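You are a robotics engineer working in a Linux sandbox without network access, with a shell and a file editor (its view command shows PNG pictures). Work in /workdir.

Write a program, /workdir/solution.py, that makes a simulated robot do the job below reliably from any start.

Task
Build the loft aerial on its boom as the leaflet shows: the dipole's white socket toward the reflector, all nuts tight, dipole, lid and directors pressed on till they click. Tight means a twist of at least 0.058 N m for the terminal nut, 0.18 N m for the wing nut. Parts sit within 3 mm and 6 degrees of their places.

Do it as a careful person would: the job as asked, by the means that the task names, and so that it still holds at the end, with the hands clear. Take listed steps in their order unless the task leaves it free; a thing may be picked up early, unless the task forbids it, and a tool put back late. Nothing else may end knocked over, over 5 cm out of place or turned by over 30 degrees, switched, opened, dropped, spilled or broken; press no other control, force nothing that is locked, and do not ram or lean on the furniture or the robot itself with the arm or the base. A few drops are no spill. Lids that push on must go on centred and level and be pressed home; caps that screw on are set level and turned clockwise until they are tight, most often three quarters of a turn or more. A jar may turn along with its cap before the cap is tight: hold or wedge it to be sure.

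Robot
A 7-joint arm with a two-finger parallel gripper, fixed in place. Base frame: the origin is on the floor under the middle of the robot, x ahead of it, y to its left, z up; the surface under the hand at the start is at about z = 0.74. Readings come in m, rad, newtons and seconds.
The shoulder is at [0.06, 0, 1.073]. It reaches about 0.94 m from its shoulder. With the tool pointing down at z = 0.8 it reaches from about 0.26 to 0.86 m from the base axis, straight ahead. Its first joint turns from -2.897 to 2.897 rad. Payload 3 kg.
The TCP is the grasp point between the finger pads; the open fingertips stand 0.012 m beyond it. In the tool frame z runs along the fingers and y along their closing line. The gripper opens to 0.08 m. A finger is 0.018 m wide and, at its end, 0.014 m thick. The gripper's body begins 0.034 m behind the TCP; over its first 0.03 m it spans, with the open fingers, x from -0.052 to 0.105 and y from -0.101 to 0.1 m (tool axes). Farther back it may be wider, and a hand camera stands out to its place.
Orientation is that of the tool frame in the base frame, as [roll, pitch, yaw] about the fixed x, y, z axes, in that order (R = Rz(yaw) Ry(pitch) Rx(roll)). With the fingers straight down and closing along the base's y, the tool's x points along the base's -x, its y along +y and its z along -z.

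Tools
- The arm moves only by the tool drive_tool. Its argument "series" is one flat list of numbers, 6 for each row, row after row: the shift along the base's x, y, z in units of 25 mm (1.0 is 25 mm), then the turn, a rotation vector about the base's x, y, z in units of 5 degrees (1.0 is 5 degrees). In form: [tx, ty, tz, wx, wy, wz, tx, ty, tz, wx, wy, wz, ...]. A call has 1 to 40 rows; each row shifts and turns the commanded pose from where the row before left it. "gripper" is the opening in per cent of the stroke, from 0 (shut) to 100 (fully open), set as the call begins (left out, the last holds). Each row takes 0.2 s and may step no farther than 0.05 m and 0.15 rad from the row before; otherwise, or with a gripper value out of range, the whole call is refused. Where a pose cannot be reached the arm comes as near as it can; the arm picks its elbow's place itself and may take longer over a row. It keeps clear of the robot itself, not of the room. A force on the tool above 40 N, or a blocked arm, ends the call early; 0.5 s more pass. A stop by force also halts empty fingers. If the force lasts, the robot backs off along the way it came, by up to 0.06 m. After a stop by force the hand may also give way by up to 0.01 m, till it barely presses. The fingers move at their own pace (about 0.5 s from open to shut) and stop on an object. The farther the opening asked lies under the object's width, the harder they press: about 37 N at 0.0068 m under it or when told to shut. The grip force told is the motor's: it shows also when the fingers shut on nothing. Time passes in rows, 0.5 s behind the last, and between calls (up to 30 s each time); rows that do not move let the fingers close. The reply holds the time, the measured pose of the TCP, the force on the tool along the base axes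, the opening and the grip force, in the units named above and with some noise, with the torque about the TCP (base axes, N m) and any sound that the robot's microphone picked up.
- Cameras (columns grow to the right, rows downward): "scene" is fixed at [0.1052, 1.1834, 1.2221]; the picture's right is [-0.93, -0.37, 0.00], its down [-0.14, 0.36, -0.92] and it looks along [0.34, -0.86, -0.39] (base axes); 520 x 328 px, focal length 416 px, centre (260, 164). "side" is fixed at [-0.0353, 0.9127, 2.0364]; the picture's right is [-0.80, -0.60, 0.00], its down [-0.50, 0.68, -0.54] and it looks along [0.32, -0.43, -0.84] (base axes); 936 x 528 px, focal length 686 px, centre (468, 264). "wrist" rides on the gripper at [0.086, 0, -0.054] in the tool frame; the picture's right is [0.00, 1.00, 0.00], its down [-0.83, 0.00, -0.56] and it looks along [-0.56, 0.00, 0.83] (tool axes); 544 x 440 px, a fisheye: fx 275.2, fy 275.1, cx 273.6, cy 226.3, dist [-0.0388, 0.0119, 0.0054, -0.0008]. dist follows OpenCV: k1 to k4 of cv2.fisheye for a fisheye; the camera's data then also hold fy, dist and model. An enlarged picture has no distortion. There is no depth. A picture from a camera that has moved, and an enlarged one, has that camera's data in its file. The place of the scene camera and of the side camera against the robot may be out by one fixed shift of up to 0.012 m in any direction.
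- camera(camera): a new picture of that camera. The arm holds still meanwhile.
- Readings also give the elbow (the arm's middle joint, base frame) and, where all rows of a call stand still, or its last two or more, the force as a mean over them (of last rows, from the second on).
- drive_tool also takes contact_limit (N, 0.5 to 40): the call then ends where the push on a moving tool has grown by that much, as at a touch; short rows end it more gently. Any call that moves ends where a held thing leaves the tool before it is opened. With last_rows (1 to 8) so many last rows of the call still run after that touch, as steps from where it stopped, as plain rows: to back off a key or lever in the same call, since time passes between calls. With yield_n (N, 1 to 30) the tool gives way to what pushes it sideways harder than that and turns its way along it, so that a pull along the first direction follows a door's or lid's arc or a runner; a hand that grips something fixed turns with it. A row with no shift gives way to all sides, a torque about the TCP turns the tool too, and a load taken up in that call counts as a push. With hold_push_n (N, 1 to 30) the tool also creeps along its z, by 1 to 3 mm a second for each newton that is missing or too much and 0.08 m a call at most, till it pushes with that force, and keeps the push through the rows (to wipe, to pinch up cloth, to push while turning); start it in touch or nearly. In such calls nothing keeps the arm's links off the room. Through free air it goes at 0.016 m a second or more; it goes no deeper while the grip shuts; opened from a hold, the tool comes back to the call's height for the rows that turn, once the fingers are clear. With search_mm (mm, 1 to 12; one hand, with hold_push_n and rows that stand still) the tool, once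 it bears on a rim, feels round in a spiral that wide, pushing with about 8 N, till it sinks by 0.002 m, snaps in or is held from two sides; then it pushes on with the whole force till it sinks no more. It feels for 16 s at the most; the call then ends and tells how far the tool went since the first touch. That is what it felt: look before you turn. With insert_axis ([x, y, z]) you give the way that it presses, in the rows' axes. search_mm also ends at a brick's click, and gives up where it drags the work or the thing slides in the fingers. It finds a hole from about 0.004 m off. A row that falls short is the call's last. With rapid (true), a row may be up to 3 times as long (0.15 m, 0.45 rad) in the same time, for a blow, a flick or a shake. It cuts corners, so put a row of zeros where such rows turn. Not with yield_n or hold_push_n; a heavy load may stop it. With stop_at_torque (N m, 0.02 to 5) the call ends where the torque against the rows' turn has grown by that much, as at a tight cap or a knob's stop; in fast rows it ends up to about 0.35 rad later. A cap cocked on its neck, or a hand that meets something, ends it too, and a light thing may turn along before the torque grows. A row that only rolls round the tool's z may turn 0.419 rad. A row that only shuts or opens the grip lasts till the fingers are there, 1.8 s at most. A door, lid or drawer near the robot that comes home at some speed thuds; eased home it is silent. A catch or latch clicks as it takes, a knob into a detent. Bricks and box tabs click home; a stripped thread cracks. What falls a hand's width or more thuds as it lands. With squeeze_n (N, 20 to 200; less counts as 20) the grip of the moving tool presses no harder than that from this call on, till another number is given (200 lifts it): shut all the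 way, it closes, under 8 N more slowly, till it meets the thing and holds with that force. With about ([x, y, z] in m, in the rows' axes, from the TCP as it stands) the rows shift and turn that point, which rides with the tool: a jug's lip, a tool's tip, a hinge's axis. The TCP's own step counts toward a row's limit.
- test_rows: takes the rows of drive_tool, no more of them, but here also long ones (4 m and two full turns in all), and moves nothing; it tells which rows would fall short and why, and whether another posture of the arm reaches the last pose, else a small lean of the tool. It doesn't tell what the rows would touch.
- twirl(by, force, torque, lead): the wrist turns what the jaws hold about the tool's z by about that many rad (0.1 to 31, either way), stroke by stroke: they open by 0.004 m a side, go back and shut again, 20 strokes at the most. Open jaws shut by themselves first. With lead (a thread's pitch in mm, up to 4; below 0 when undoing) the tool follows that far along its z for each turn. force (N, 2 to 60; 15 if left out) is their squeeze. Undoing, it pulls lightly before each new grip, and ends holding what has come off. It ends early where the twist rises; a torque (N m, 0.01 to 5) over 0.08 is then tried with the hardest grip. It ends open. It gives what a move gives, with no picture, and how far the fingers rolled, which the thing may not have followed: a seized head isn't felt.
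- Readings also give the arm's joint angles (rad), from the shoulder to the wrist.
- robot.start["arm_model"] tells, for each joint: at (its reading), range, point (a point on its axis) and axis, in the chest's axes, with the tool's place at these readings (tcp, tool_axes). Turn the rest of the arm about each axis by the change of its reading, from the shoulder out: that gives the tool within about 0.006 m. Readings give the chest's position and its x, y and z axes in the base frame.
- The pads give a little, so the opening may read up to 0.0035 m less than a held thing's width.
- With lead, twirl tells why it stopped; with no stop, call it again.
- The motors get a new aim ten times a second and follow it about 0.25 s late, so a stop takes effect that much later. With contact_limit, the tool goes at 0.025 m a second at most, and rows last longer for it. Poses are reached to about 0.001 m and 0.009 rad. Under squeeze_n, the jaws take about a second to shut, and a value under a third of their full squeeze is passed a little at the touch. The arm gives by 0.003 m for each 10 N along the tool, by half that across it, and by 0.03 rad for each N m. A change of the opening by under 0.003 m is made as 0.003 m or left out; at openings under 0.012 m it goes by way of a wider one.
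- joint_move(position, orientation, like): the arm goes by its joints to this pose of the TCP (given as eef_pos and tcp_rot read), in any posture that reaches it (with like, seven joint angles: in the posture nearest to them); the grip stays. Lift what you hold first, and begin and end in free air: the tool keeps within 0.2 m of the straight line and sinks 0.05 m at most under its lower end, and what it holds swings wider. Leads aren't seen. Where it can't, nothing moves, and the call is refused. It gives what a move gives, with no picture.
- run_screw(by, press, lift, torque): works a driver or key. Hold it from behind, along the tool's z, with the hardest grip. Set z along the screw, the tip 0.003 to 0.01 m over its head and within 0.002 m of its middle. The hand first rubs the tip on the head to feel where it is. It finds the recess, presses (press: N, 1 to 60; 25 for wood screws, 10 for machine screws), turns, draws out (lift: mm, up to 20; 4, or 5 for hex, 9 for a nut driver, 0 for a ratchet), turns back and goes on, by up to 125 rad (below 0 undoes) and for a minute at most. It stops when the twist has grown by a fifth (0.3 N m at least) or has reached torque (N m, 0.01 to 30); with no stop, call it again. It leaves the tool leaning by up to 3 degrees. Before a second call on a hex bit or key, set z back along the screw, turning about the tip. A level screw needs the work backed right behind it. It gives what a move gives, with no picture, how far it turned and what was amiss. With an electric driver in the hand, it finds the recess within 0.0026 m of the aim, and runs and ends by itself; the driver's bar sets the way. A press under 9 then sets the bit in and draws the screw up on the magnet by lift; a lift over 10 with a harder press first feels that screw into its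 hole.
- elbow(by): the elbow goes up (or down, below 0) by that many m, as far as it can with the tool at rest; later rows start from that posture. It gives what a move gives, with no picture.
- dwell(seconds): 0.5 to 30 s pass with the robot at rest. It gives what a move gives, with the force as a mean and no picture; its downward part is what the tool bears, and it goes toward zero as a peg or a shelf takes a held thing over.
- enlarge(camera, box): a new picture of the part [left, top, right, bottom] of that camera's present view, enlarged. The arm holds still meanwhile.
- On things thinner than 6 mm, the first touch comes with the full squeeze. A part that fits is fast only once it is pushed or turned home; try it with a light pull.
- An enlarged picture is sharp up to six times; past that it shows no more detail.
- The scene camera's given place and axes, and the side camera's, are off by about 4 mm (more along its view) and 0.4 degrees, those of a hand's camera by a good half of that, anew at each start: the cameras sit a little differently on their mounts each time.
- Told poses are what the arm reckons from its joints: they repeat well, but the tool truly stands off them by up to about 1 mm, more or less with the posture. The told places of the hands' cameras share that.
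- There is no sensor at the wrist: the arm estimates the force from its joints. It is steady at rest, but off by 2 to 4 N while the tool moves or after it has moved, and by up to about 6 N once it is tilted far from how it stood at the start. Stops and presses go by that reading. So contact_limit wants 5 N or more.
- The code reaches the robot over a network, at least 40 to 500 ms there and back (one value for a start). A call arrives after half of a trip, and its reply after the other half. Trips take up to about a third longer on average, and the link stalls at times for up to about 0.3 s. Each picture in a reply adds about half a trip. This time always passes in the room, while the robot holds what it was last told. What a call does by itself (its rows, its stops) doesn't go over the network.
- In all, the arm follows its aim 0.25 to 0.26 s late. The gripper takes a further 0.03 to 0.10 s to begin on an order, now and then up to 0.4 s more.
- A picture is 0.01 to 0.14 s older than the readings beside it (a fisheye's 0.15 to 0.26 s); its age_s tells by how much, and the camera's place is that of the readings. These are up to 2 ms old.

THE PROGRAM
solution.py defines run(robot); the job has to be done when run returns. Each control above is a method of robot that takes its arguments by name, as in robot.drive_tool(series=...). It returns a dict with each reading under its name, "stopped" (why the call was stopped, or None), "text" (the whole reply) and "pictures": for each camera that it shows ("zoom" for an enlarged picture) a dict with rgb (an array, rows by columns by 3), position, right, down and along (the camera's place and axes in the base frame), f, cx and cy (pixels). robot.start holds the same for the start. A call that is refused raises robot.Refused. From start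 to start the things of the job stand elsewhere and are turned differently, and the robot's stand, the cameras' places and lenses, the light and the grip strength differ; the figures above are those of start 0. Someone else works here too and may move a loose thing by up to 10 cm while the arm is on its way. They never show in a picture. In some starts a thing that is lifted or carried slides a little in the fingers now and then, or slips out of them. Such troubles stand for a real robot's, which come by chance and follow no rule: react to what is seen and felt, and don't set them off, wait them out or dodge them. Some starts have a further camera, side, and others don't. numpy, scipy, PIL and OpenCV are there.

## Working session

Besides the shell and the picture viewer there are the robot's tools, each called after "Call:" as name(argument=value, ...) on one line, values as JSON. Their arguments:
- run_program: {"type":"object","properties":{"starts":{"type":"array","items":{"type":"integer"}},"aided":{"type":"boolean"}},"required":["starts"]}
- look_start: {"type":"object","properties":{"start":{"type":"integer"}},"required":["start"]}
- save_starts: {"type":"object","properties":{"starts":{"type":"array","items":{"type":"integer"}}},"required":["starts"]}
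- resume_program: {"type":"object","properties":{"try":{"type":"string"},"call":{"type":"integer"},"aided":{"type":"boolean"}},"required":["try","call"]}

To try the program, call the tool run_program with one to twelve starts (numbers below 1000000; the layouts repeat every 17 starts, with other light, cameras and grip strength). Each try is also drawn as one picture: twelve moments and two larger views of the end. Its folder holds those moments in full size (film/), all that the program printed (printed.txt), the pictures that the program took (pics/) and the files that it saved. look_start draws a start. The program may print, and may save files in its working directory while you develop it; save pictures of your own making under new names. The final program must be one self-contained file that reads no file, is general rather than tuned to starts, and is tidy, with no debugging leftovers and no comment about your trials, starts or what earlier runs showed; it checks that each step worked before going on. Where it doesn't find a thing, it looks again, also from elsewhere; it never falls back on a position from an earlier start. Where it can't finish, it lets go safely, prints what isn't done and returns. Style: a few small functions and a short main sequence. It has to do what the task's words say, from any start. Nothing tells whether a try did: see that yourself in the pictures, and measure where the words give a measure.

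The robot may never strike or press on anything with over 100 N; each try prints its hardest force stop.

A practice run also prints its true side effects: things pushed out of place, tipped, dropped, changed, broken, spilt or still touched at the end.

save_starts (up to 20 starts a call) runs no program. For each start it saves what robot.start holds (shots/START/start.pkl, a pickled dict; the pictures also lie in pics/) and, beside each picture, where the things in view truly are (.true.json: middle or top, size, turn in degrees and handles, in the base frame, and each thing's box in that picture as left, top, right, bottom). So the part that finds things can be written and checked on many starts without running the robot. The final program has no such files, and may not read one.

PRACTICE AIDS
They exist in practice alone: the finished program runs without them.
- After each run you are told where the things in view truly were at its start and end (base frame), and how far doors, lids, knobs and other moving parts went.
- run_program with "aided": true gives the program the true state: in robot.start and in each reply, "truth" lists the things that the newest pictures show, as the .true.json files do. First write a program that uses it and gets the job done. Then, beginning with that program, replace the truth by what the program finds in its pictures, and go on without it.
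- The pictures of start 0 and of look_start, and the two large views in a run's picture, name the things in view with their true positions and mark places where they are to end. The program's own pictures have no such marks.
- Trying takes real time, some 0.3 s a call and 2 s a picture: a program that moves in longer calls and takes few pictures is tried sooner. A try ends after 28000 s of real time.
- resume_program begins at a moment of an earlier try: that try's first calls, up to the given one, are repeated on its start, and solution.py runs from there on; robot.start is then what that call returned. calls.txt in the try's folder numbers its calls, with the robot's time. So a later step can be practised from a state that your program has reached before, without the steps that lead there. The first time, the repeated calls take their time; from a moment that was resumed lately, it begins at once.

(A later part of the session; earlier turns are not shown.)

```bash
cd /workdir; ls; ls src dev; wc -l src/* dev/*; cat /tmp/bash_jobs.1000/36417444977f/rc 2>/dev/null; ps aux | grep -c "t_plan"; sort -n tmp/o1 tmp/o2 | awk 'NF>4' | head -40; sort -n tmp/o1 tmp/o2 | wc -l
```

```text
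__pycache__
dev
pics
runs
shots
solution.py
src
start0
tmp
dev:
base.py
build.sh
cal0.py
cal1.py
cal2.py
cal3.py
cal4.py
cal5.py
cal6.py
cal7.py
col.py
e1.py
e2.py
e3.py
e4.py
e5.py
e6.py
e7.py
e8.py
fing0.py
fing1.py
fing2.py
leaf.py
log.py
mech.py
mkposes.py
mont.py
ortho.py
recal.py
shapefit.py
show.sh
sub.py
t_boom.py
t_close.py
t_ik.py
t_plan.py
t_survey.py
tools.py
tri.py
v1.py

src:
a_geom.py
b_models.py
c_fit.py
d_arm.py
e_bench.py
f_find.py
g_plan.py
h_handle.py
   155 src/a_geom.py
   168 src/b_models.py
   165 src/c_fit.py
   163 src/d_arm.py
   130 src/e_bench.py
   210 src/f_find.py
   214 src/g_plan.py
    78 src/h_handle.py
    47 dev/base.py
     3 dev/build.sh
    14 dev/cal0.py
    20 dev/cal1.py
    48 dev/cal2.py
    24 dev/cal3.py
    24 dev/cal4.py
    13 dev/cal5.py
    19 dev/cal6.py
    16 dev/cal7.py
    25 dev/col.py
    22 dev/e1.py
    28 dev/e2.py
    25 dev/e3.py
    12 dev/e4.py
    41 dev/e5.py
    40 dev/e6.py
    75 dev/e7.py
    10 dev/e8.py
     8 dev/fing0.py
    15 dev/fing1.py
    14 dev/fing2.py
     8 dev/leaf.py
    57 dev/log.py
    75 dev/mech.py
    13 dev/mkposes.py
    18 dev/mont.py
    28 dev/ortho.py
    12 dev/recal.py
    26 dev/shapefit.py
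     3 dev/show.sh
     3 dev/sub.py
    17 dev/t_boom.py
    20 dev/t_close.py
    11 dev/t_ik.py
    48 dev/t_plan.py
    31 dev/t_survey.py
    53 dev/tools.py
    11 dev/tri.py
     7 dev/v1.py
  2267 total
3
7 True 18 26 !!other:early:red8(-18>-18 h4) !!other:early:ter5(0>0 h6)
9 False 20 115 !!other:early:blu13(-18>-18 h10 tw-29) !!other:early:blu11(16>16 h1) !!other:early:red8(34>-52 h2) !!other:blu12(-18>-18 h4) !!other:blu12(34>-52 h2) !!other:blu12(16>16 h0) !!other:blu12(16>16 h0) !!other:blu12(16>16 h0) !!other:blu12(16>16 h0) !!other:blu12(16>16 h0) !!NOMOUNT yellow director
13 False 19 13 !!other:early:dip2(0>0 h0) !!other:early:red8(-40>-40 h16 side30) !!other:early:red8(34>-52 h2) !!other:early:red8(0>0 h0) !!FAIL blue director [0.245 0.062] up=False !!NOMOUNT blue director
15 False 17 6 !!other:early:dip2(0>0 h0) !!other:early:ter5(0>0 h6) !!FAIL lid [ 0.287 -0.042] up=True !!NOMOUNT lid
24 True 20 29 !!other:early:red8(-18>-18 h4) !!other:early:mat3(-18>-18 h0)
26 False 21 118 !!other:early:blu13(-18>-18 h10 tw-29) !!other:early:blu11(16>16 h1) !!other:early:red8(34>-52 h2) !!other:blu11(0>0 h0) !!other:blu12(-18>-18 h4) !!other:blu11(0>0 h0) !!other:blu11(0>0 h0) !!other:blu11(0>0 h0) !!other:blu11(0>0 h0) !!other:blu11(0>0 h0) !!NOMOUNT yellow director
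30 False 20 9 !!early:FAIL blue director [0.245 0.062] up=False !!early:FAIL blue director [0.245 0.062] up=False !!early:FAIL blue director [0.245 0.062] up=False !!FAIL blue director [0.245 0.062] up=False !!NOMOUNT blue director
32 False 17 7 !!other:early:ter5(0>0 h6) !!other:early:mat3(0>0 h1) !!FAIL lid [ 0.287 -0.042] up=True !!NOMOUNT lid
35 True 16 6 !!other:dip2(0>0 h0)
38 True 15 5 !!other:early:lid6(-40>-40 h1)
40 True 17 7 !!other:early:dip2(0>0 h0)
43 False 17 54 !!other:early:blu13(-18>-18 h10 tw-29) !!other:early:blu11(16>16 h1) !!other:early:red8(34>-52 h2) !!other:blu11(0>0 h0) !!FAIL yellow director [0.43  0.073] up=False !!NOMOUNT yellow director
47 False 18 11 !!other:early:red7(0>0 h0) !!other:early:red8(0>0 h4) !!other:early:red8(30>-52 h2) !!FAIL blue director [0.245 0.062] up=False !!NOMOUNT blue director
48 False 17 5 !!other:early:dip2(0>0 h0) !!other:lid6(0>0 h0) !!FAIL wing nut [0.19  0.004] up=False !!NOMOUNT wing nut
49 False 16 6 !!other:early:dip2(0>0 h0) !!other:early:ter5(0>0 h6) !!FAIL lid [ 0.287 -0.042] up=True !!NOMOUNT lid
58 True 18 7 !!other:early:ter5(-30>-30 h6 tight tw18)
60 False 22 119 !!other:early:blu13(-18>-18 h10 tw-29) !!other:early:blu11(16>16 h1) !!other:early:red8(34>-52 h2) !!other:blu12(-18>-18 h4) !!other:blu12(34>-52 h2) !!other:blu12(16>16 h0) !!other:blu12(16>16 h0) !!other:blu12(16>16 h0) !!other:blu12(16>16 h0) !!other:blu12(16>16 h0) !!NOMOUNT yellow director
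64 False 23 14 !!early:FAIL terminal nut [0.049 0.076] up=False !!other:early:dip2(0>0 h0) !!early:FAIL terminal nut [0.049 0.076] up=False !!other:early:dip2(0>0 h0) !!FAIL terminal nut [0.049 0.076] up=False !!NOMOUNT terminal nut !!early:FAIL blue director [0.245 0.062] up=False !!FAIL blue director [0.245 0.062] up=False !!NOMOUNT blue director
65 False 21 8 !!other:early:ter5(0>0 h6) !!other:early:blu13(-18>-18 h6) !!other:dip2(0>0 h0) !!other:yel10(30>-52 h2 tight) !!other:dip2(0>0 h0) !!other:dip2(0>0 h0) !!other:dip2(0>0 h0) !!other:dip2(0>0 h0) !!other:dip2(0>0 h0) !!NOMOUNT wing nut
66 False 16 6 !!other:early:dip2(0>0 h0) !!other:early:ter5(0>0 h6) !!FAIL lid [ 0.287 -0.042] up=True !!NOMOUNT lid
70 False 17 7 !!other:early:ter5(-18>-18 h7) !!other:early:red8(0>0 h4) !!other:yel10(-18>-18 h8) !!other:yel10(34>-52 h2) !!other:yel10(16>16 h0) !!FAIL terminal nut [ 0.297 -0.013] up=False !!NOMOUNT terminal nut
75 True 20 165 !!other:lid6(0>0 h0) !!other:dip2(0>0 h0)
79
```

```bash
cd /workdir; cat src/a_geom.py src/b_models.py
```

```text
"""Builds the loft aerial on its boom, in the order of the leaflet.

Every part has a small solid model. Parts are found by their colours in pictures of the hand's
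camera and measured by fitting the model's edges, on the table and again between the fingers.
Grasps are chosen by testing a model of hand and arm against the models of all that was found.
"""
import functools
import itertools
import re

import cv2
import numpy as np
from scipy.spatial import ConvexHull, cKDTree
from scipy.spatial.transform import Rotation

MM = 0.001
X, Y, Z = np.eye(3)


# ---------------------------------------------------------------- poses (4 x 4 matrices)

def shift(x=0.0, y=0.0, z=0.0):
    T = np.eye(4)
    T[:3, 3] = x, y, z
    return T


def turn(axis, degrees):
    T = np.eye(4)
    T[:3, :3] = Rotation.from_rotvec(np.radians(degrees) * np.asarray(axis, float)).as_matrix()
    return T


def nudge(step):
    """The pose given by a shift and a rotation vector."""
    T = shift(*step[:3])
    T[:3, :3] = Rotation.from_rotvec(step[3:6]).as_matrix()
    return T


def inv(T):
    out = np.eye(4)
    out[:3, :3] = T[:3, :3].T
    out[:3, 3] = -T[:3, :3].T @ T[:3, 3]
    return out


def apply(T, points):
    return np.asarray(points, float) @ T[:3, :3].T + T[:3, 3]


def rotvec(T):
    return Rotation.from_matrix(T[:3, :3]).as_rotvec()


def gap(A, B):
    """Distance (m) and angle (degrees) between two poses."""
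    return np.linalg.norm(A[:3, 3] - B[:3, 3]), np.degrees(np.linalg.norm(rotvec(inv(A) @ B)))


def heading(v):
    return np.degrees(np.arctan2(v[1], v[0]))


def wrap(degrees):
    return (degrees + 180) % 360 - 180


def pointing_down(point, yaw, lean=0.0):
    """A tool pose. At yaw 0 the camera is on the -x side; a positive lean lowers the camera."""
    return shift(*point) @ turn(Z, yaw) @ turn(Y, 180 - lean)


# ---------------------------------------------------------------- solid models

def box(x, y, z):
    return np.array(list(itertools.product(x, y, z)), float)


def rod(a, b, radius, sides=32):
    a, b = np.array(a, float), np.array(b, float)
    u = np.cross(b - a, X if abs((b - a)[0]) < 0.9 * np.linalg.norm(b - a) else Z)
    v = np.cross(b - a, u)
    angles = np.linspace(0, 2 * np.pi, sides, endpoint=False)[:, None]
    ring = np.cos(angles) * u / np.linalg.norm(u) + np.sin(angles) * v / np.linalg.norm(v)
    return np.vstack([a + radius * ring, b + radius * ring])


def post(x, y, z, radius):
    return rod((x, y, z[0]), (x, y, z[1]), radius)


def plate(outline, y):
    """A flat solid with this outline in x and z."""
    return np.array([(x, side, z) for x, z in outline for side in y], float)


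class Shape:
    """A union of convex solids, each given as (colour, corner points in mm)."""

    def __init__(self, solids, spacing=1.0):
        self.colours = np.array([colour for colour, _ in solids])
        self.solids = [points * MM for _, points in solids]
        self.corners = np.vstack(self.solids)
        self.low, self.high = self.corners.min(0), self.corners.max(0)
        hulls = [ConvexHull(points) for points in self.solids]
        planes = [np.unique(hull.equations.round(7), axis=0) for hull in hulls]
        self.planes = np.vstack(planes)
        self.first_plane = np.cumsum([0] + [len(p) for p in planes[:-1]])
        edges = [edge_points(hull, spacing * MM) for hull in hulls]
        self.points, self.tangents, self.face_a, self.face_b = np.vstack(edges).transpose(1, 0, 2)
        self.edge_colours = np.repeat(self.colours, [len(e) for e in edges])
        self.sharp = (self.face_a * self.face_b).sum(1) < 0.85
        grain = max(4, 4 * spacing) * MM
        surface = np.vstack([self.corners, self.points] + [face_points(hull, 0.7 * grain) for hull in hulls])
        self.cloud = surface[np.unique((surface / grain).round(), axis=0, return_index=True)[1]]

    def clearance(self, points, most):
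        """How far the nearest of the points stays outside, up to a most."""
        for axis in (2, 0, 1):
            points = points[(points[:, axis] > self.low[axis] - most) & (points[:, axis] < self.high[axis] + most)]
        heights = points @ self.planes[:, :3].T + self.planes[:, 3]
        return np.maximum.reduceat(heights, self.first_plane, axis=1).min(initial=most)

    def hides(self, points, eye, margin=-0.05 * MM):
        """For each point, whether the shape lies between it and the eye."""
        near = (points @ self.planes[:, :3].T + self.planes[:, 3] - margin).astype(np.float32)
        slope = (self.planes[:, :3] @ eye + self.planes[:, 3] - margin).astype(np.float32) - near
        crossing = -near / np.where(slope == 0, 1e-12, slope)
        enter = np.maximum.reduceat(np.where(slope < 0, crossing, 0), self.first_plane, axis=1)
        leave = np.minimum.reduceat(np.where(slope >= 0, crossing, 1), self.first_plane, axis=1)
        return (np.maximum(enter, 0) < np.minimum(leave, 1)).any(1)


def edge_points(hull, spacing):
    """Points along a hull's edges, each with its tangent and the normals on both sides."""
    found, run = [], 0.0
    normals = hull.equations[:, :3]
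    for i, neighbours in enumerate(hull.neighbors):
        for k, j in enumerate(neighbours):
            if j > i and normals[i] @ normals[j] < 0.99999:
                a, b = hull.points[np.delete(hull.simplices[i], k)]
                length = np.linalg.norm(b - a)
                run += length / spacing
                count, run = int(run), run % 1
                found += [(a + (b - a) * (n + 0.5) / count, (b - a) / length, normals[i], normals[j])
                          for n in range(count)]
    return np.array(found).reshape(-1, 4, 3)


def face_points(hull, spacing):
    triangles = hull.points[hull.simplices]
    areas = np.linalg.norm(np.cross(triangles[:, 1] - triangles[:, 0], triangles[:, 2] - triangles[:, 0]), axis=1)
    triangles = np.repeat(triangles, (areas / spacing ** 2).astype(int), axis=0)
    return np.einsum("ni,nij->nj", np.random.default_rng(0).dirichlet(np.ones(3), len(triangles)), triangles)


# ---------------------------------------------------------------- the aerial, the leaflet and the hand (mm)

SIDES = (-1, 1)
LOOKS_LIKE = {"black": "light", "yellow": "gold"}
TABLE_Z, BOOM_HEIGHT = 0.7404, 0.08
DIPOLE_X, TERMINAL_Y = 80, 19
DIRECTOR_X = (140, 190, 240, 290, 340, 390, 440)


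def boom_shape():
    """Origin at the foot of the stud, x toward the directors."""
    solids = [("light", box((-58.5, 454.5), (-7.3, 7.3), (-14.8, 0))), ("light", post(0, 0, (-1, 10.5), 3))]
    solids += [("black", box(x, (-7.5, 7.5), (-15, 0.1))) for x in ((-61, -58.5), (454.5, 457))]
    solids += [("light", post(x, 0, (-1, 4.3), 2.5)) for x in (DIPOLE_X,) + DIRECTOR_X]
    for x in (39.5, 364.5):
        solids += [("foot", box((x - 19.6, x + 19.6), (-34.6, 34.6), (-80, -75.6))),
                   ("foot", post(x, 0, (-76, -15), 11))]
    return Shape(solids, 1.5)


def reflector_shape():
    """Origin under the bracket's hole, where it rests on the boom."""
    solids = [("light", box((-43, 17), (-9.7, 9.7), (0, 2))), ("hole", post(0, 0, (1.9, 2.05), 3.9))]
    solids += [("mirror", box((-44.8, -42.8), (-120, 120), (z, z + 9.8))) for z in (20.2, 40.2)]
    solids += [("mirror", box((-44.8, -42.8), (-22, 22), (0, 50)))]
    for s in SIDES:
        solids += [("mirror", box((-43, 17), (7.8 * s, 9.7 * s), (-12, 1))),
                   ("light", box((-43, -17.3), (12 * s, 120 * s), (-40, -38.4)))]
        solids += [("mirror", box((-44.8, -42.8), (12 * s, 120 * s), (z, z + 9.8))) for z in (-40, -19.9, 0.1)]
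        solids += [("mirror", box((-44.8, -42.8), (a * s, b * s), (-40, 50))) for a, b in ((9, 22), (111, 120))]
    return Shape(solids, 1.5)


def wing_nut_shape():
    wing = np.array([(6.4, 1.1), (11.5, 3.3), (17.1, 12), (16, 17.7), (11.5, 17.9), (6.4, 9.7)])
    return Shape([("gold", post(0, 0, (0, 9.2), 6.9))]
                 + [("gold", plate(wing * (s, 1), (-1.5, 1.5))) for s in SIDES], 0.5)


def dipole_shape():
    """Origin where it rests on the boom; the socket points along -x."""
    solids = [("black", box((-23.8, 23.8), (-34.8, 34.8), (0, 12))),
              ("black", box((-21.7, 21.7), (-32.7, 32.7), (11, 15))), ("light", rod((-23, 0, 7), (-38, 0, 7), 5))]
    arc = [(16 * np.cos(a), 102 + 16 * np.sin(a)) for a in np.linspace(0, np.pi, 5)]
    for s in SIDES:
        solids += [("black", box((-20, 20), (7.8 * s, 11 * s), (-12, 1))),
                   ("gold", post(0, TERMINAL_Y * s, (14, 24), 2)),
                   ("tube", rod((16 * s, -102, 8), (16 * s, 102, 8), 4, sides=8))]
        solids += [("tube", rod((a[0], s * a[1], 8), (b[0], s * b[1], 8), 4, sides=8)) for a, b in zip(arc, arc[1:])]
    return Shape(solids, 1.0)


def board_shape():
    solids = [("green", box((-16, 16), (-28, 28), (0, 1.6))), ("coil", box((-7, 7), (-5, 5), (1, 13.6)))]
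    return Shape(solids + [("hole", post(0, TERMINAL_Y * s, (1.5, 1.65), 2.85)) for s in SIDES], 0.7)


def terminal_nut_shape():
    return Shape([("gold", post(0, 0, (0, 5), 4.9)), ("gold", post(0, 0, (4, 18), 6.7))], 0.5)


def lid_shape():
    return Shape([("light", box((-23.8, 23.8), (-34.8, 34.8), (0, 30)))], 1.0)


def director_shape(colour, length):
    """Origin where it rests on the boom; the rod lies along y."""
    solids = [(colour, box((-9.9, 9.9), (-11.9, 11.9), (0, 16.7)))]
    solids += [(colour, box((-9.9, 9.9), (7.9 * s, 11.9 * s), (-12, 0))) for s in SIDES]
    for s in SIDES:
        joint = (0, s * (length / 2 - 4), 10.8)
        solids += [("tube", rod((0, 11 * s, 10.8), joint, 4, sides=8)), (colour, rod(joint, (0, s * length / 2, 10.8), 4.5, sides=12))]
    return Shape(solids, 0.8)


def leaflet_shape():
    """Origin in the middle of its lower edge; it leans back along x."""
    return Shape([("paper", plate(((0, 0), (1, 4), (147, 269), (149, 268), (3, 0)), (-210, 210))),
                  ("prop", plate(((10, 0), (135, 240), (193, 0)), (-170, 170)))], 3.0)


def finger_shape():
    """What the camera sees of a finger, with its pad's face at y = 0."""
    return Shape([("pad", box((-8.65, 8.65), (-0.3, 9.1), (-7.5, 7.5))),
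                  ("finger", box((-8.65, 8.65), (9.1, 14), (-7.5, 7.5))),
                  ("shank", np.vstack([box((-8.65, 8.65), (8, 15), (-7.5,)), box((-10, 10), (19, 33), (-27,))]))], 0.4)


@functools.lru_cache(maxsize=None)
def hand_shape(opening, seen=False):
    """The room that the hand takes up, in the tool's frame, or just what of it the camera sees."""
    y, solids = opening / 2, [box((-21, 21), (-103, 103), (-50, -34.5))]
    for s in SIDES:
        solids += [box((-9, 9), (s * y, s * (y + 15)), (-7.5, 9 if seen else 12)),
                   np.vstack([box((-9, 9), (s * y, s * (y + 15)), (-4,)),
                              box((-10, 10), (s * (y + 8), s * (y + (32 if seen else 25.5))), (-22, -34))])]
    if not seen:
        solids += [box((-32, 32), (-104, 104), (-115, -50)), box((-52, 52), (-90, 90), (-165, -115)),
                   plate(((94, -47), (115, -76), (95, -90), (73, -61)), (-16, 16)),
                   box((30, 90), (-8, 8), (-105, -68)), box((-53, -30), (-30, 30), (-90, -43))]
    return Shape([("hand", solid) for solid in solids], 20.0)


BOOM, LEAFLET, FINGER = boom_shape(), leaflet_shape(), finger_shape()


class Hold:
    """A place for the TCP on a part and the axis that the fingers close along. A firm hold serves
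    for mounting. To clear the table, the hand may take it higher by its slack."""

    def __init__(self, point, axis, width, firm=False, slack=4):
        self.point, self.axis, self.width = np.array(point) * MM, axis, width * MM
        self.firm, self.slack = firm, slack * MM

    def span(self, twist):
        """The opening at which fingers that are askew by a twist first touch."""
        return (self.width + 0.018 * abs(np.sin(np.radians(twist)))) / np.cos(np.radians(twist))


class Kind:
    """A kind of part. Its rests are the ways it can lie on a table, the first being upright; its
    twins are the turns about its own upright that leave it the same."""

    def __init__(self, name, shape, colour, holds=(), tips=(), twins=(0, 180)):
        self.name, self.shape, self.colour, self.holds = name, shape, colour, holds
        self.twins = [turn(Z, angle) for angle in twins]
        self.middle = (shape.low + shape.high) / 2
        self.radius = np.linalg.norm(shape.corners - self.middle, axis=1).max()
        self.rests = [self.resting(T) for T in (np.eye(4), *tips)]

    def resting(self, T):
        """The turned part with its middle over the origin and its lowest point at z = 0."""
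        return shift(*-apply(T, self.middle)[:2], -apply(T, self.shape.corners)[:, 2].min()) @ T


def director_kind(colour, length):
    holds = [Hold((0, 0, z), X, 19.8, firm=True) for z in (13, 23)]
    holds += [Hold((13.5 * s, 0, 3.6), Y, 23.8, slack=2) for s in SIDES] + [Hold((0, 0, -4.5), Y, 23.8, slack=6)]
    holds += [Hold((0, y * s, 10.8), axis, 8, slack=6) for y in (25, 42, length / 2 - 6) for s in SIDES for axis in (X, Z)]
    return Kind(f"{colour} director", director_shape(colour, length), LOOKS_LIKE.get(colour, colour), holds, [turn(Y, 90)])


REFLECTOR = Kind("reflector", reflector_shape(), "light", twins=(0,), holds=[
    Hold((-43.8, 0, 38), X, 2, firm=True), Hold((0, 0, -4), Y, 19.4), *(Hold((-43.8, 45 * s, 45), X, 2) for s in SIDES)])
WING_NUT = Kind("wing nut", wing_nut_shape(), "gold", tips=[turn(X, 90)], holds=[
    Hold((0, 0, 15.5), Y, 13.8, firm=True), Hold((0, 0, 14.5), X, 34.2, slack=9.5)])
DIPOLE = Kind("dipole", dipole_shape(), "light", twins=(0,), holds=[
    Hold((0, 0, 10), Y, 69.6, firm=True), Hold((-35, 0, 7), Y, 10), Hold((-40, 0, 9), Y, 10),
    *(Hold((0, y * s, 8), X, width) for y, width in ((22, 47.6), (48, 40), (70, 40), (92, 40)) for s in SIDES)])
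BOARD = Kind("matching board", board_shape(), "green", holds=[
    Hold((0, 0, 15), X, 14, firm=True), Hold((0, 0, 17), Y, 10)])
TERMINAL_NUT = Kind("terminal nut", terminal_nut_shape(), "gold", tips=[turn(X, 90)], twins=range(0, 360, 30), holds=[
    *(Hold((0, 0, 24.7), turn(Z, angle)[:3, 0], 13.4, firm=True) for angle in range(0, 180, 30)),
    Hold((0, 0, 11), X, 13.4, slack=9.5), Hold((0, 0, 9), Z, 18, slack=9.5)])
LID = Kind("lid", lid_shape(), "light", holds=[
    Hold((0, 0, 22), X, 47.6, firm=True), Hold((0, 0, 22), Y, 69.6), *(Hold((0, 22 * s, 22), X, 47.6) for s in SIDES)])
LONG, MEDIUM, SHORT = director_kind("red", 170), director_kind("yellow", 150), director_kind("blue", 130)
KINDS = (REFLECTOR, WING_NUT, DIPOLE, BOARD, TERMINAL_NUT, LID, LONG, MEDIUM, SHORT)
LOOK_ALIKES = ((LONG,), (SHORT,), (BOARD,), (MEDIUM, WING_NUT, TERMINAL_NUT), (LID, DIPOLE, REFLECTOR))
SHEET = Kind("leaflet", LEAFLET, "paper", twins=(0,))

# The leaflet's steps: each kind with its seat in the boom's frame.
STEPS = [(kind, shift(*np.array(seat) * MM)) for kind, seat in (
    (REFLECTOR, (0, 0, 0)), (WING_NUT, (0, 0, 2)), (DIPOLE, (DIPOLE_X, 0, 0)), (BOARD, (DIPOLE_X, 0, 16)),
    *((TERMINAL_NUT, (DIPOLE_X, TERMINAL_Y * s, 17.6)) for s in SIDES), (LID, (DIPOLE_X, 0, 12)),
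    *zip([LONG] * 2 + [MEDIUM] * 2 + [SHORT] * 3, [(x, 0, 0) for x in DIRECTOR_X]))]
```

```bash
cd /workdir; pkill -f t_plan; cat src/c_fit.py src/d_arm.py
```

```text
# ---------------------------------------------------------------- pictures

COLOURS = ("light", "paper", "gold", "red", "blue", "green")
VAGUE = ("tube", "coil", "prop", "shank", "hand")


def ramp(value, start, end):
    return np.clip((value - start) / (end - start), 0, 1)


def colour_maps(rgb, table_colour):
    """How much each pixel looks like each of COLOURS, judged by its hue against the table's."""
    red, green, blue = np.moveaxis(np.log(rgb + 8) - np.log(table_colour + 8), -1, 0)
    u, v = red - green, blue - green
    greyer, yellower = 0.62 * v - 0.79 * u, -0.62 * u - 0.79 * v
    light = ramp(greyer, 0.06, 0.13) * ramp(greyer, 0.36, 0.28) * ramp(np.abs(yellower), 0.12, 0.07)
    white = ramp(np.minimum(red, blue), 0.4, 0.65) * ramp(yellower, 0.11, 0.06)
    paper = cv2.morphologyEx(ramp(green - np.median(green), 0.3, 0.6), cv2.MORPH_CLOSE, np.ones((15, 15)))
    return np.dstack([np.maximum(light, white), paper, ramp(yellower, 0.04, 0.11) * ramp(u, -0.26, -0.2),
                      ramp(u, 0.12, 0.28) * ramp(v, -0.3, -0.2), ramp(v, 0.2, 0.3),
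                      ramp(u, -0.25, -0.4) * ramp(v, 0.1, 0.03)]).astype(np.float32)


class View:
    """An enlarged (undistorted) picture of the hand's camera with the poses that go with it."""

    def __init__(self, picture, tool, opening, table_colour=None):
        self.rgb, self.tool, self.opening = picture["rgb"], tool, opening
        self.f, self.centre = picture["f"], np.array([picture["cx"], picture["cy"]]) - 0.5
        self.camera = self.told = camera_pose(picture)
        self.smooth = cv2.GaussianBlur(self.rgb.astype(np.float32), (0, 0), 0.9)
        self.middle_colour = np.median(self.smooth[::4, ::4], axis=(0, 1))
        self.colours = colour_maps(self.smooth, self.middle_colour if table_colour is None else table_colour)
        self.layers = np.dstack([self.smooth, 100 * self.colour("gold"), 100 * self.colour("paper")]).astype(np.float32)

    eye = property(lambda self: self.camera[:3, 3])

    def colour(self, name):
        return self.colours[..., COLOURS.index(name)]

    def project(self, points):
        q = apply(inv(self.camera), points)
        return self.centre + self.f * q[..., :2] / np.maximum(q[..., 2:], 1e-3)

    def shows(self, pixels, border=3):
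        return ((pixels > border) & (pixels < np.array(self.rgb.shape[1::-1]) - 1 - border)).all(-1)

    def fingers(self):
        return [(FINGER, self.tool @ turn(Z, a) @ shift(y=self.opening / 2)) for a in (0, 180)]

    def hand(self):
        return [(hand_shape(round(self.opening / MM), seen=True), self.tool)]

    def top_view(self, image, frame, cells):
        """An image of this view laid onto the plane z = 0 of a frame (rows y, columns x)."""
        grid = np.stack(np.meshgrid(cells, cells, [0.0]), -1)[:, :, 0]
        return cv2.remap(image, self.project(apply(frame, grid)).astype(np.float32), None, cv2.INTER_LINEAR)

    def uncovered(self, things, margin=2):
        """1 where the picture shows none of the things, else 0."""
        mask = np.ones(self.rgb.shape[:2], np.float32)
        for shape, T in things:
            for solid in shape.solids:
                points = apply(T, solid)
                if apply(inv(self.camera), points)[:, 2].max() > 0.01:
                    fill(mask, self.project(points), 0)
        return cv2.erode(mask, np.ones((2 * margin + 1,) * 2))


def fill(image, pixels, value):
    cv2.fillConvexPoly(image, cv2.convexHull((np.clip(pixels, -3e4, 3e4) * 8).astype(np.int32)), value, shift=3)


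def camera_pose(picture):
    T = shift(*picture["position"])
    T[:3, :3] = Rotation.from_matrix(np.column_stack([picture[k] for k in ("right", "down", "along")])).as_matrix()
    return T


# ---------------------------------------------------------------- fitting models to a picture's edges

def outline(view, shape, T, blockers, limit=500):
    """Indices of the shape's edge points that the view shows. Of brass only the rim counts."""
    eye = apply(inv(T), view.eye)
    sight = eye - shape.points
    front_a, front_b = (shape.face_a * sight).sum(1) > 0, (shape.face_b * sight).sum(1) > 0
    crease = shape.sharp & front_a & (shape.edge_colours != "gold")
    index = np.flatnonzero(((front_a != front_b) | crease) & ~np.isin(shape.edge_colours, VAGUE))
    index = index[view.shows(view.project(apply(T, shape.points[index])))]
    index = index[::len(index) // (3 * limit) + 1]
    index = index[~shape.hides(shape.points[index], eye)]
    index = index[np.unique(view.project(apply(T, shape.points[index])) // 4, axis=0, return_index=True)[1]]
    for other, pose in blockers:
        local = apply(inv(pose) @ T, shape.points[index])
        index = index[~other.hides(local, apply(inv(pose), view.eye), 0.5 * MM)]
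    return index


class Edges:
    """The steps in brightness or colour found across each visible model edge, within three widths."""

    def __init__(self, view, shape, T, blockers, width):
        index = outline(view, shape, T, blockers)
        self.points = shape.points[index]
        self.pixels = view.project(apply(T, self.points))
        along = view.project(apply(T, self.points + 0.1 * MM * shape.tangents[index])) - self.pixels
        along /= np.linalg.norm(along, axis=1, keepdims=True) + 1e-9
        self.normals = along[:, ::-1] * (1, -1)
        self.offsets = self.strengths = np.zeros((0, 1))
        self.width = 1.0
        if len(index):
            self.width = max(1.0, width * view.f / np.median(np.linalg.norm(apply(T, self.points) - view.eye, axis=1)))
            reach = int(3 * self.width) + 2
            gold, paper = (shape.edge_colours[index] == name for name in ("gold", "paper"))
            layers = np.column_stack([~(gold | paper)] * 3 + [gold, paper])[:, None]
            self.search(view, along, np.arange(-reach, reach + 1), layers)

    def search(self, view, along, steps, layers):
        line = self.pixels[:, None] + steps[:, None] * self.normals[:, None]
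        profile = layers * sum(cv2.remap(view.layers, (line + k * along[:, None]).astype(np.float32), None,
                                         cv2.INTER_LINEAR, borderMode=cv2.BORDER_REPLICATE) for k in (-2, 0, 2)) / 3
        slope = np.linalg.norm(profile[:, 2:] - profile[:, :-2], axis=2)
        before, here, after = slope[:, :-2], slope[:, 1:-1], slope[:, 2:]
        peak = (here > before) & (here >= after)
        self.offsets = steps[2:-2] + peak * 0.5 * (after - before) / (np.abs(2 * here - before - after) + 1e-6)
        contrast = (here / (profile[:, 2:-2].sum(2) / 3 + np.where(layers[..., 0], 40, 150))) ** 2
        self.strengths = peak * contrast / (contrast + 0.15 ** 2)

    def misfit(self, view, T):
        """How far each edge point has moved across its edge, in widths."""
        return ((view.project(apply(T, self.points)) - self.pixels) * self.normals).sum(1) / self.width

    def match(self, misfit):
        """The way to the likeliest step from each edge point, and how far to trust it."""
        way = self.offsets / self.width - misfit[:, None]
        weight = self.strengths * np.exp(-0.5 * way ** 2)
        total = weight.sum(1)
        return (weight * way).sum(1) / (total + 1e-9), total / (total + 0.25)


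def fit(scene, spread, widths, start=0.0):
    """Finds the parameters for which scene(parameters), a list of (view, shape, pose, blockers),
    lies best on the pictures' edges, looking for them within ever smaller widths (mm). Returns them
    with the share of edge points that found an edge."""
    spread = np.asarray(spread, float)
    values = np.zeros(len(spread)) + start
    for width in widths:
        edges = [Edges(*item, width * MM) for item in scene(values)]

        def misfits(at):
            return [e.misfit(view, T) for e, (view, _, T, _) in zip(edges, scene(at))]

        here = np.concatenate(misfits(values))
        if len(here) < 10:
            return values, 0.0
        slopes = np.column_stack([(np.concatenate(misfits(values + 0.01 * step)) - here) / 0.01
                                  for step in np.diag(spread)])
        for _ in range(6):
            way, trust = np.hstack([e.match(m) for e, m in zip(edges, misfits(values))])
            weighted = slopes.T * trust / 9
            values = values + spread * np.linalg.solve(weighted @ slopes + np.eye(len(spread)),
                                                       weighted @ way - values / spread)
    return values, float(np.mean(trust > 0.4))


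# ---------------------------------------------------------------- the arm

class Trouble(Exception):
    """Something did not go as planned."""


class Kinematics:
    """Works on many postures at once; poses are in the base frame."""

    def __init__(self, start):
        model = start["arm_model"]
        chest = np.array(start["chest position"])
        self.at, self.axes = np.array(model["at"]), np.array(model["axis"])
        self.axes /= np.linalg.norm(self.axes, axis=1, keepdims=True)
        self.low, self.high = np.array(model["range"]).T
        self.points = np.array(model["point"]) + chest
        self.tool = told_pose(start)
        self.cross = np.cross(np.eye(3), self.axes[:, None])

    def forward(self, q):
        """Tool poses, and each joint's axis and a point on it."""
        R, p, axes, points = np.tile(np.eye(3), (len(q), 1, 1)), np.zeros((len(q), 3)), [], []
        for angle, axis, point, K in zip((q - self.at).T[:, :, None, None], self.axes, self.points, self.cross):
            axes.append(R @ axis)
            points.append(R @ point + p)
            R = R @ (np.eye(3) + np.sin(angle) * K + (1 - np.cos(angle)) * (K @ K))
            p = points[-1] - R @ point
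        T = np.tile(np.eye(4), (len(q), 1, 1))
        T[:, :3, :3], T[:, :3, 3] = R, p
        return T @ self.tool, np.stack(axes, 1), np.stack(points, 1)

    def solve(self, goals, q, steps, ease=0.0):
        """Moves postures q toward the goals by least joint motion, as the arm itself does; with
        ease, also toward an upright elbow and the middle of the ranges. Tells which arrived."""
        q = np.array(q, float)
        for step in range(steps + 1):
            T, axes, points = self.forward(q)
            spin = Rotation.from_matrix(goals[:, :3, :3] @ T[:, :3, :3].transpose(0, 2, 1)).as_rotvec()
            error = np.hstack([goals[:, :3, 3] - T[:, :3, 3], 0.3 * spin])
            if step == steps:
                return q, np.linalg.norm(error, axis=1) < 1.5 * MM
            J = np.concatenate([np.cross(axes, T[:, None, :3, 3] - points), 0.3 * axes], 2)
            drift = -ease * (step < steps - 5) * self.strain_slope(q)
            wanted = error - np.einsum("nji,nj->ni", J, drift)
            move = J @ np.linalg.solve(J.transpose(0, 2, 1) @ J + 1e-4 * np.eye(6), wanted[:, :, None])
            move = move[:, :, 0] + drift
            q += move / np.maximum(1, np.abs(move).max(1, keepdims=True) / 0.4)
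            q = np.clip(q, self.low + 0.03, self.high - 0.03)

    def strain(self, q):
        """Grows toward the joints' limits, a stretched elbow and a straight wrist."""
        near_limit = np.maximum(0, 1 - np.minimum(q - self.low, self.high - q) / 0.4).sum(1)
        return 3 * near_limit + 3 * np.maximum(0, 1 - q[:, 3]) + 3 * np.maximum(0, 0.4 - q[:, 5])

    def strain_slope(self, q):
        spent = (2 * q - self.low - self.high) / (self.high - self.low)
        return 2 * spent ** 7 + q * (0, 0, 0.6, 0, 0.1, 0, 0)

    def postures(self, goals):
        """An easy posture for each goal, and whether it reaches it."""
        bearing = np.arctan2(goals[:, 1, 3], goals[:, 0, 3] - self.points[0, 0])
        q = np.outer(bearing, np.eye(7)[0]) + (0, 0.3, 0, 2.0, 0, 0.9, 0)
        q[:, 6] = bearing - np.arctan2(-goals[:, 0, 1], goals[:, 1, 1])
        middle = (self.low[6] + self.high[6]) / 2
        q[:, 6] = np.clip((q[:, 6] - middle + np.pi) % (2 * np.pi) - np.pi + middle, self.low[6], self.high[6])
        return self.solve(goals, q, 30, ease=0.3)


def told_pose(reading):
    T = shift(*reading["eef_pos"])
    T[:3, :3] = Rotation.from_euler("xyz", reading["tcp_rot"]).as_matrix()
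    return T


def between(A, B, step=0.04, degrees=7.0):
    """Poses on the straight way from A (left out) to B."""
    distance, angle = gap(A, B)
    count = int(max(1, np.ceil(distance / step), np.ceil(angle / degrees)))
    way = np.r_[B[:3, 3] - A[:3, 3], rotvec(B @ inv(A))]
    return [shift(*(A[:3, 3] + k * way[:3])) @ nudge(np.r_[0, 0, 0, k * way[3:]]) @ shift(*-A[:3, 3]) @ A
            for k in np.arange(1, count + 1) / count]


class Arm:
    """The robot's calls in terms of poses."""

    def __init__(self, robot):
        self.robot, self.reading = robot, robot.start
        self.kinematics = Kinematics(robot.start)
        self.aim = self.tool
        self.lens = robot.start["pictures"]["wrist"]
        self.told_mount = inv(self.tool) @ camera_pose(self.lens)
        self.correction, self.table_colour, self.snaps = np.eye(4), None, 0

    tool = property(lambda self: told_pose(self.reading))
    joints = property(lambda self: np.array(self.reading["joint angles"]))
    opening = property(lambda self: self.reading["gripper_width"])
    mount = property(lambda self: self.told_mount @ self.correction)

    def call(self, name, **arguments):
        try:
            self.reading = getattr(self.robot, name)(**arguments)
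        except self.robot.Refused as refusal:
            raise Trouble(f"the robot refused a move ({refusal})") from refusal
        self.aim = self.tool
        self.snaps += bool(re.search(r"heard:.*(snap|click)", self.reading["text"]))
        return self.reading

    def drive(self, poses, rest=0, **options):
        """Runs rows through the poses, then rows that stand still. True if nothing stopped it."""
        poses = [self.aim] + list(poses)
        rows = [np.r_[(b - a)[:3, 3] / 0.025, np.degrees(rotvec(b @ inv(a))) / 5] for a, b in zip(poses, poses[1:])]
        rows += [np.zeros(6)] * rest
        for first in range(0, len(rows), 40):
            reading = self.call("drive_tool", series=np.ravel(rows[first:first + 40]).tolist(), **options)
            if reading["stopped"] or "out of reach" in reading["text"]:
                return False
        if gap(self.tool, poses[-1])[0] < 1.5 * MM:
            self.aim = poses[-1]
        return True

    def move(self, *goals, step=0.04, degrees=7.0, **options):
        stops = (self.aim,) + goals
        return self.drive([T for a, b in zip(stops, stops[1:]) for T in between(a, b, step, degrees)], **options)

    def settle(self, goal, point=(0, 0, 0), within=0.35 * MM, **options):
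        """Goes to a nearby pose and trims away, at a point of the tool, what the joints' coarse steps leave over."""
        free = self.move(goal, step=0.01, **options)
        for _ in range(3):
            error = apply(goal, point) - apply(self.tool, point)
            if not free or (np.linalg.norm(error[:2]) < within and abs(error[2]) < 2 * within):
                break
            free = self.move(shift(*0.7 * error) @ self.aim, **options)
        return free

    def grip(self, opening, **options):
        self.drive([], rest=4, gripper=float(np.clip(opening / 0.08 * 100, 0, 100)), **options)

    def swing(self, goal, posture):
        """Goes by the joints, to the posture nearest to the one given."""
        self.call("joint_move", position=goal[:3, 3].tolist(), like=posture.tolist(),
                  orientation=Rotation.from_matrix(goal[:3, :3]).as_euler("xyz").tolist())

    def picture(self, box):
        zoom = self.robot.enlarge(camera="wrist", box=[int(v) for v in box])["pictures"]["zoom"]
        view = View(zoom, camera_pose(zoom) @ inv(self.told_mount), self.opening, self.table_colour)
        view.camera = view.told @ self.correction
        return view

    def look(self, points, margin=0.01):
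        """An enlarged picture that takes in the points."""
        q = apply(inv(self.tool @ self.mount), np.atleast_2d(points))
        off_axis = np.hypot(q[:, 0], q[:, 1]) + 1e-9
        angle = np.arctan2(off_axis, q[:, 2])
        radius = self.lens["f"] * angle * np.polyval(np.r_[self.lens["dist"][::-1], 1], angle ** 2)
        pixels = q[:, :2] * (radius / off_axis)[:, None] + (self.lens["cx"], self.lens["cy"])
        low, high = pixels.min(0), pixels.max(0)
        half = np.maximum((high - low) / 2 + margin * self.lens["f"] / np.linalg.norm(q, axis=1).mean(), 40)
        size = np.array(self.lens["rgb"].shape[1::-1])
        middle = np.clip((low + high) / 2, 80, size - 80)
        return self.picture(np.r_[np.maximum(middle - half, 30), np.minimum(middle + half, size - 30)])
```

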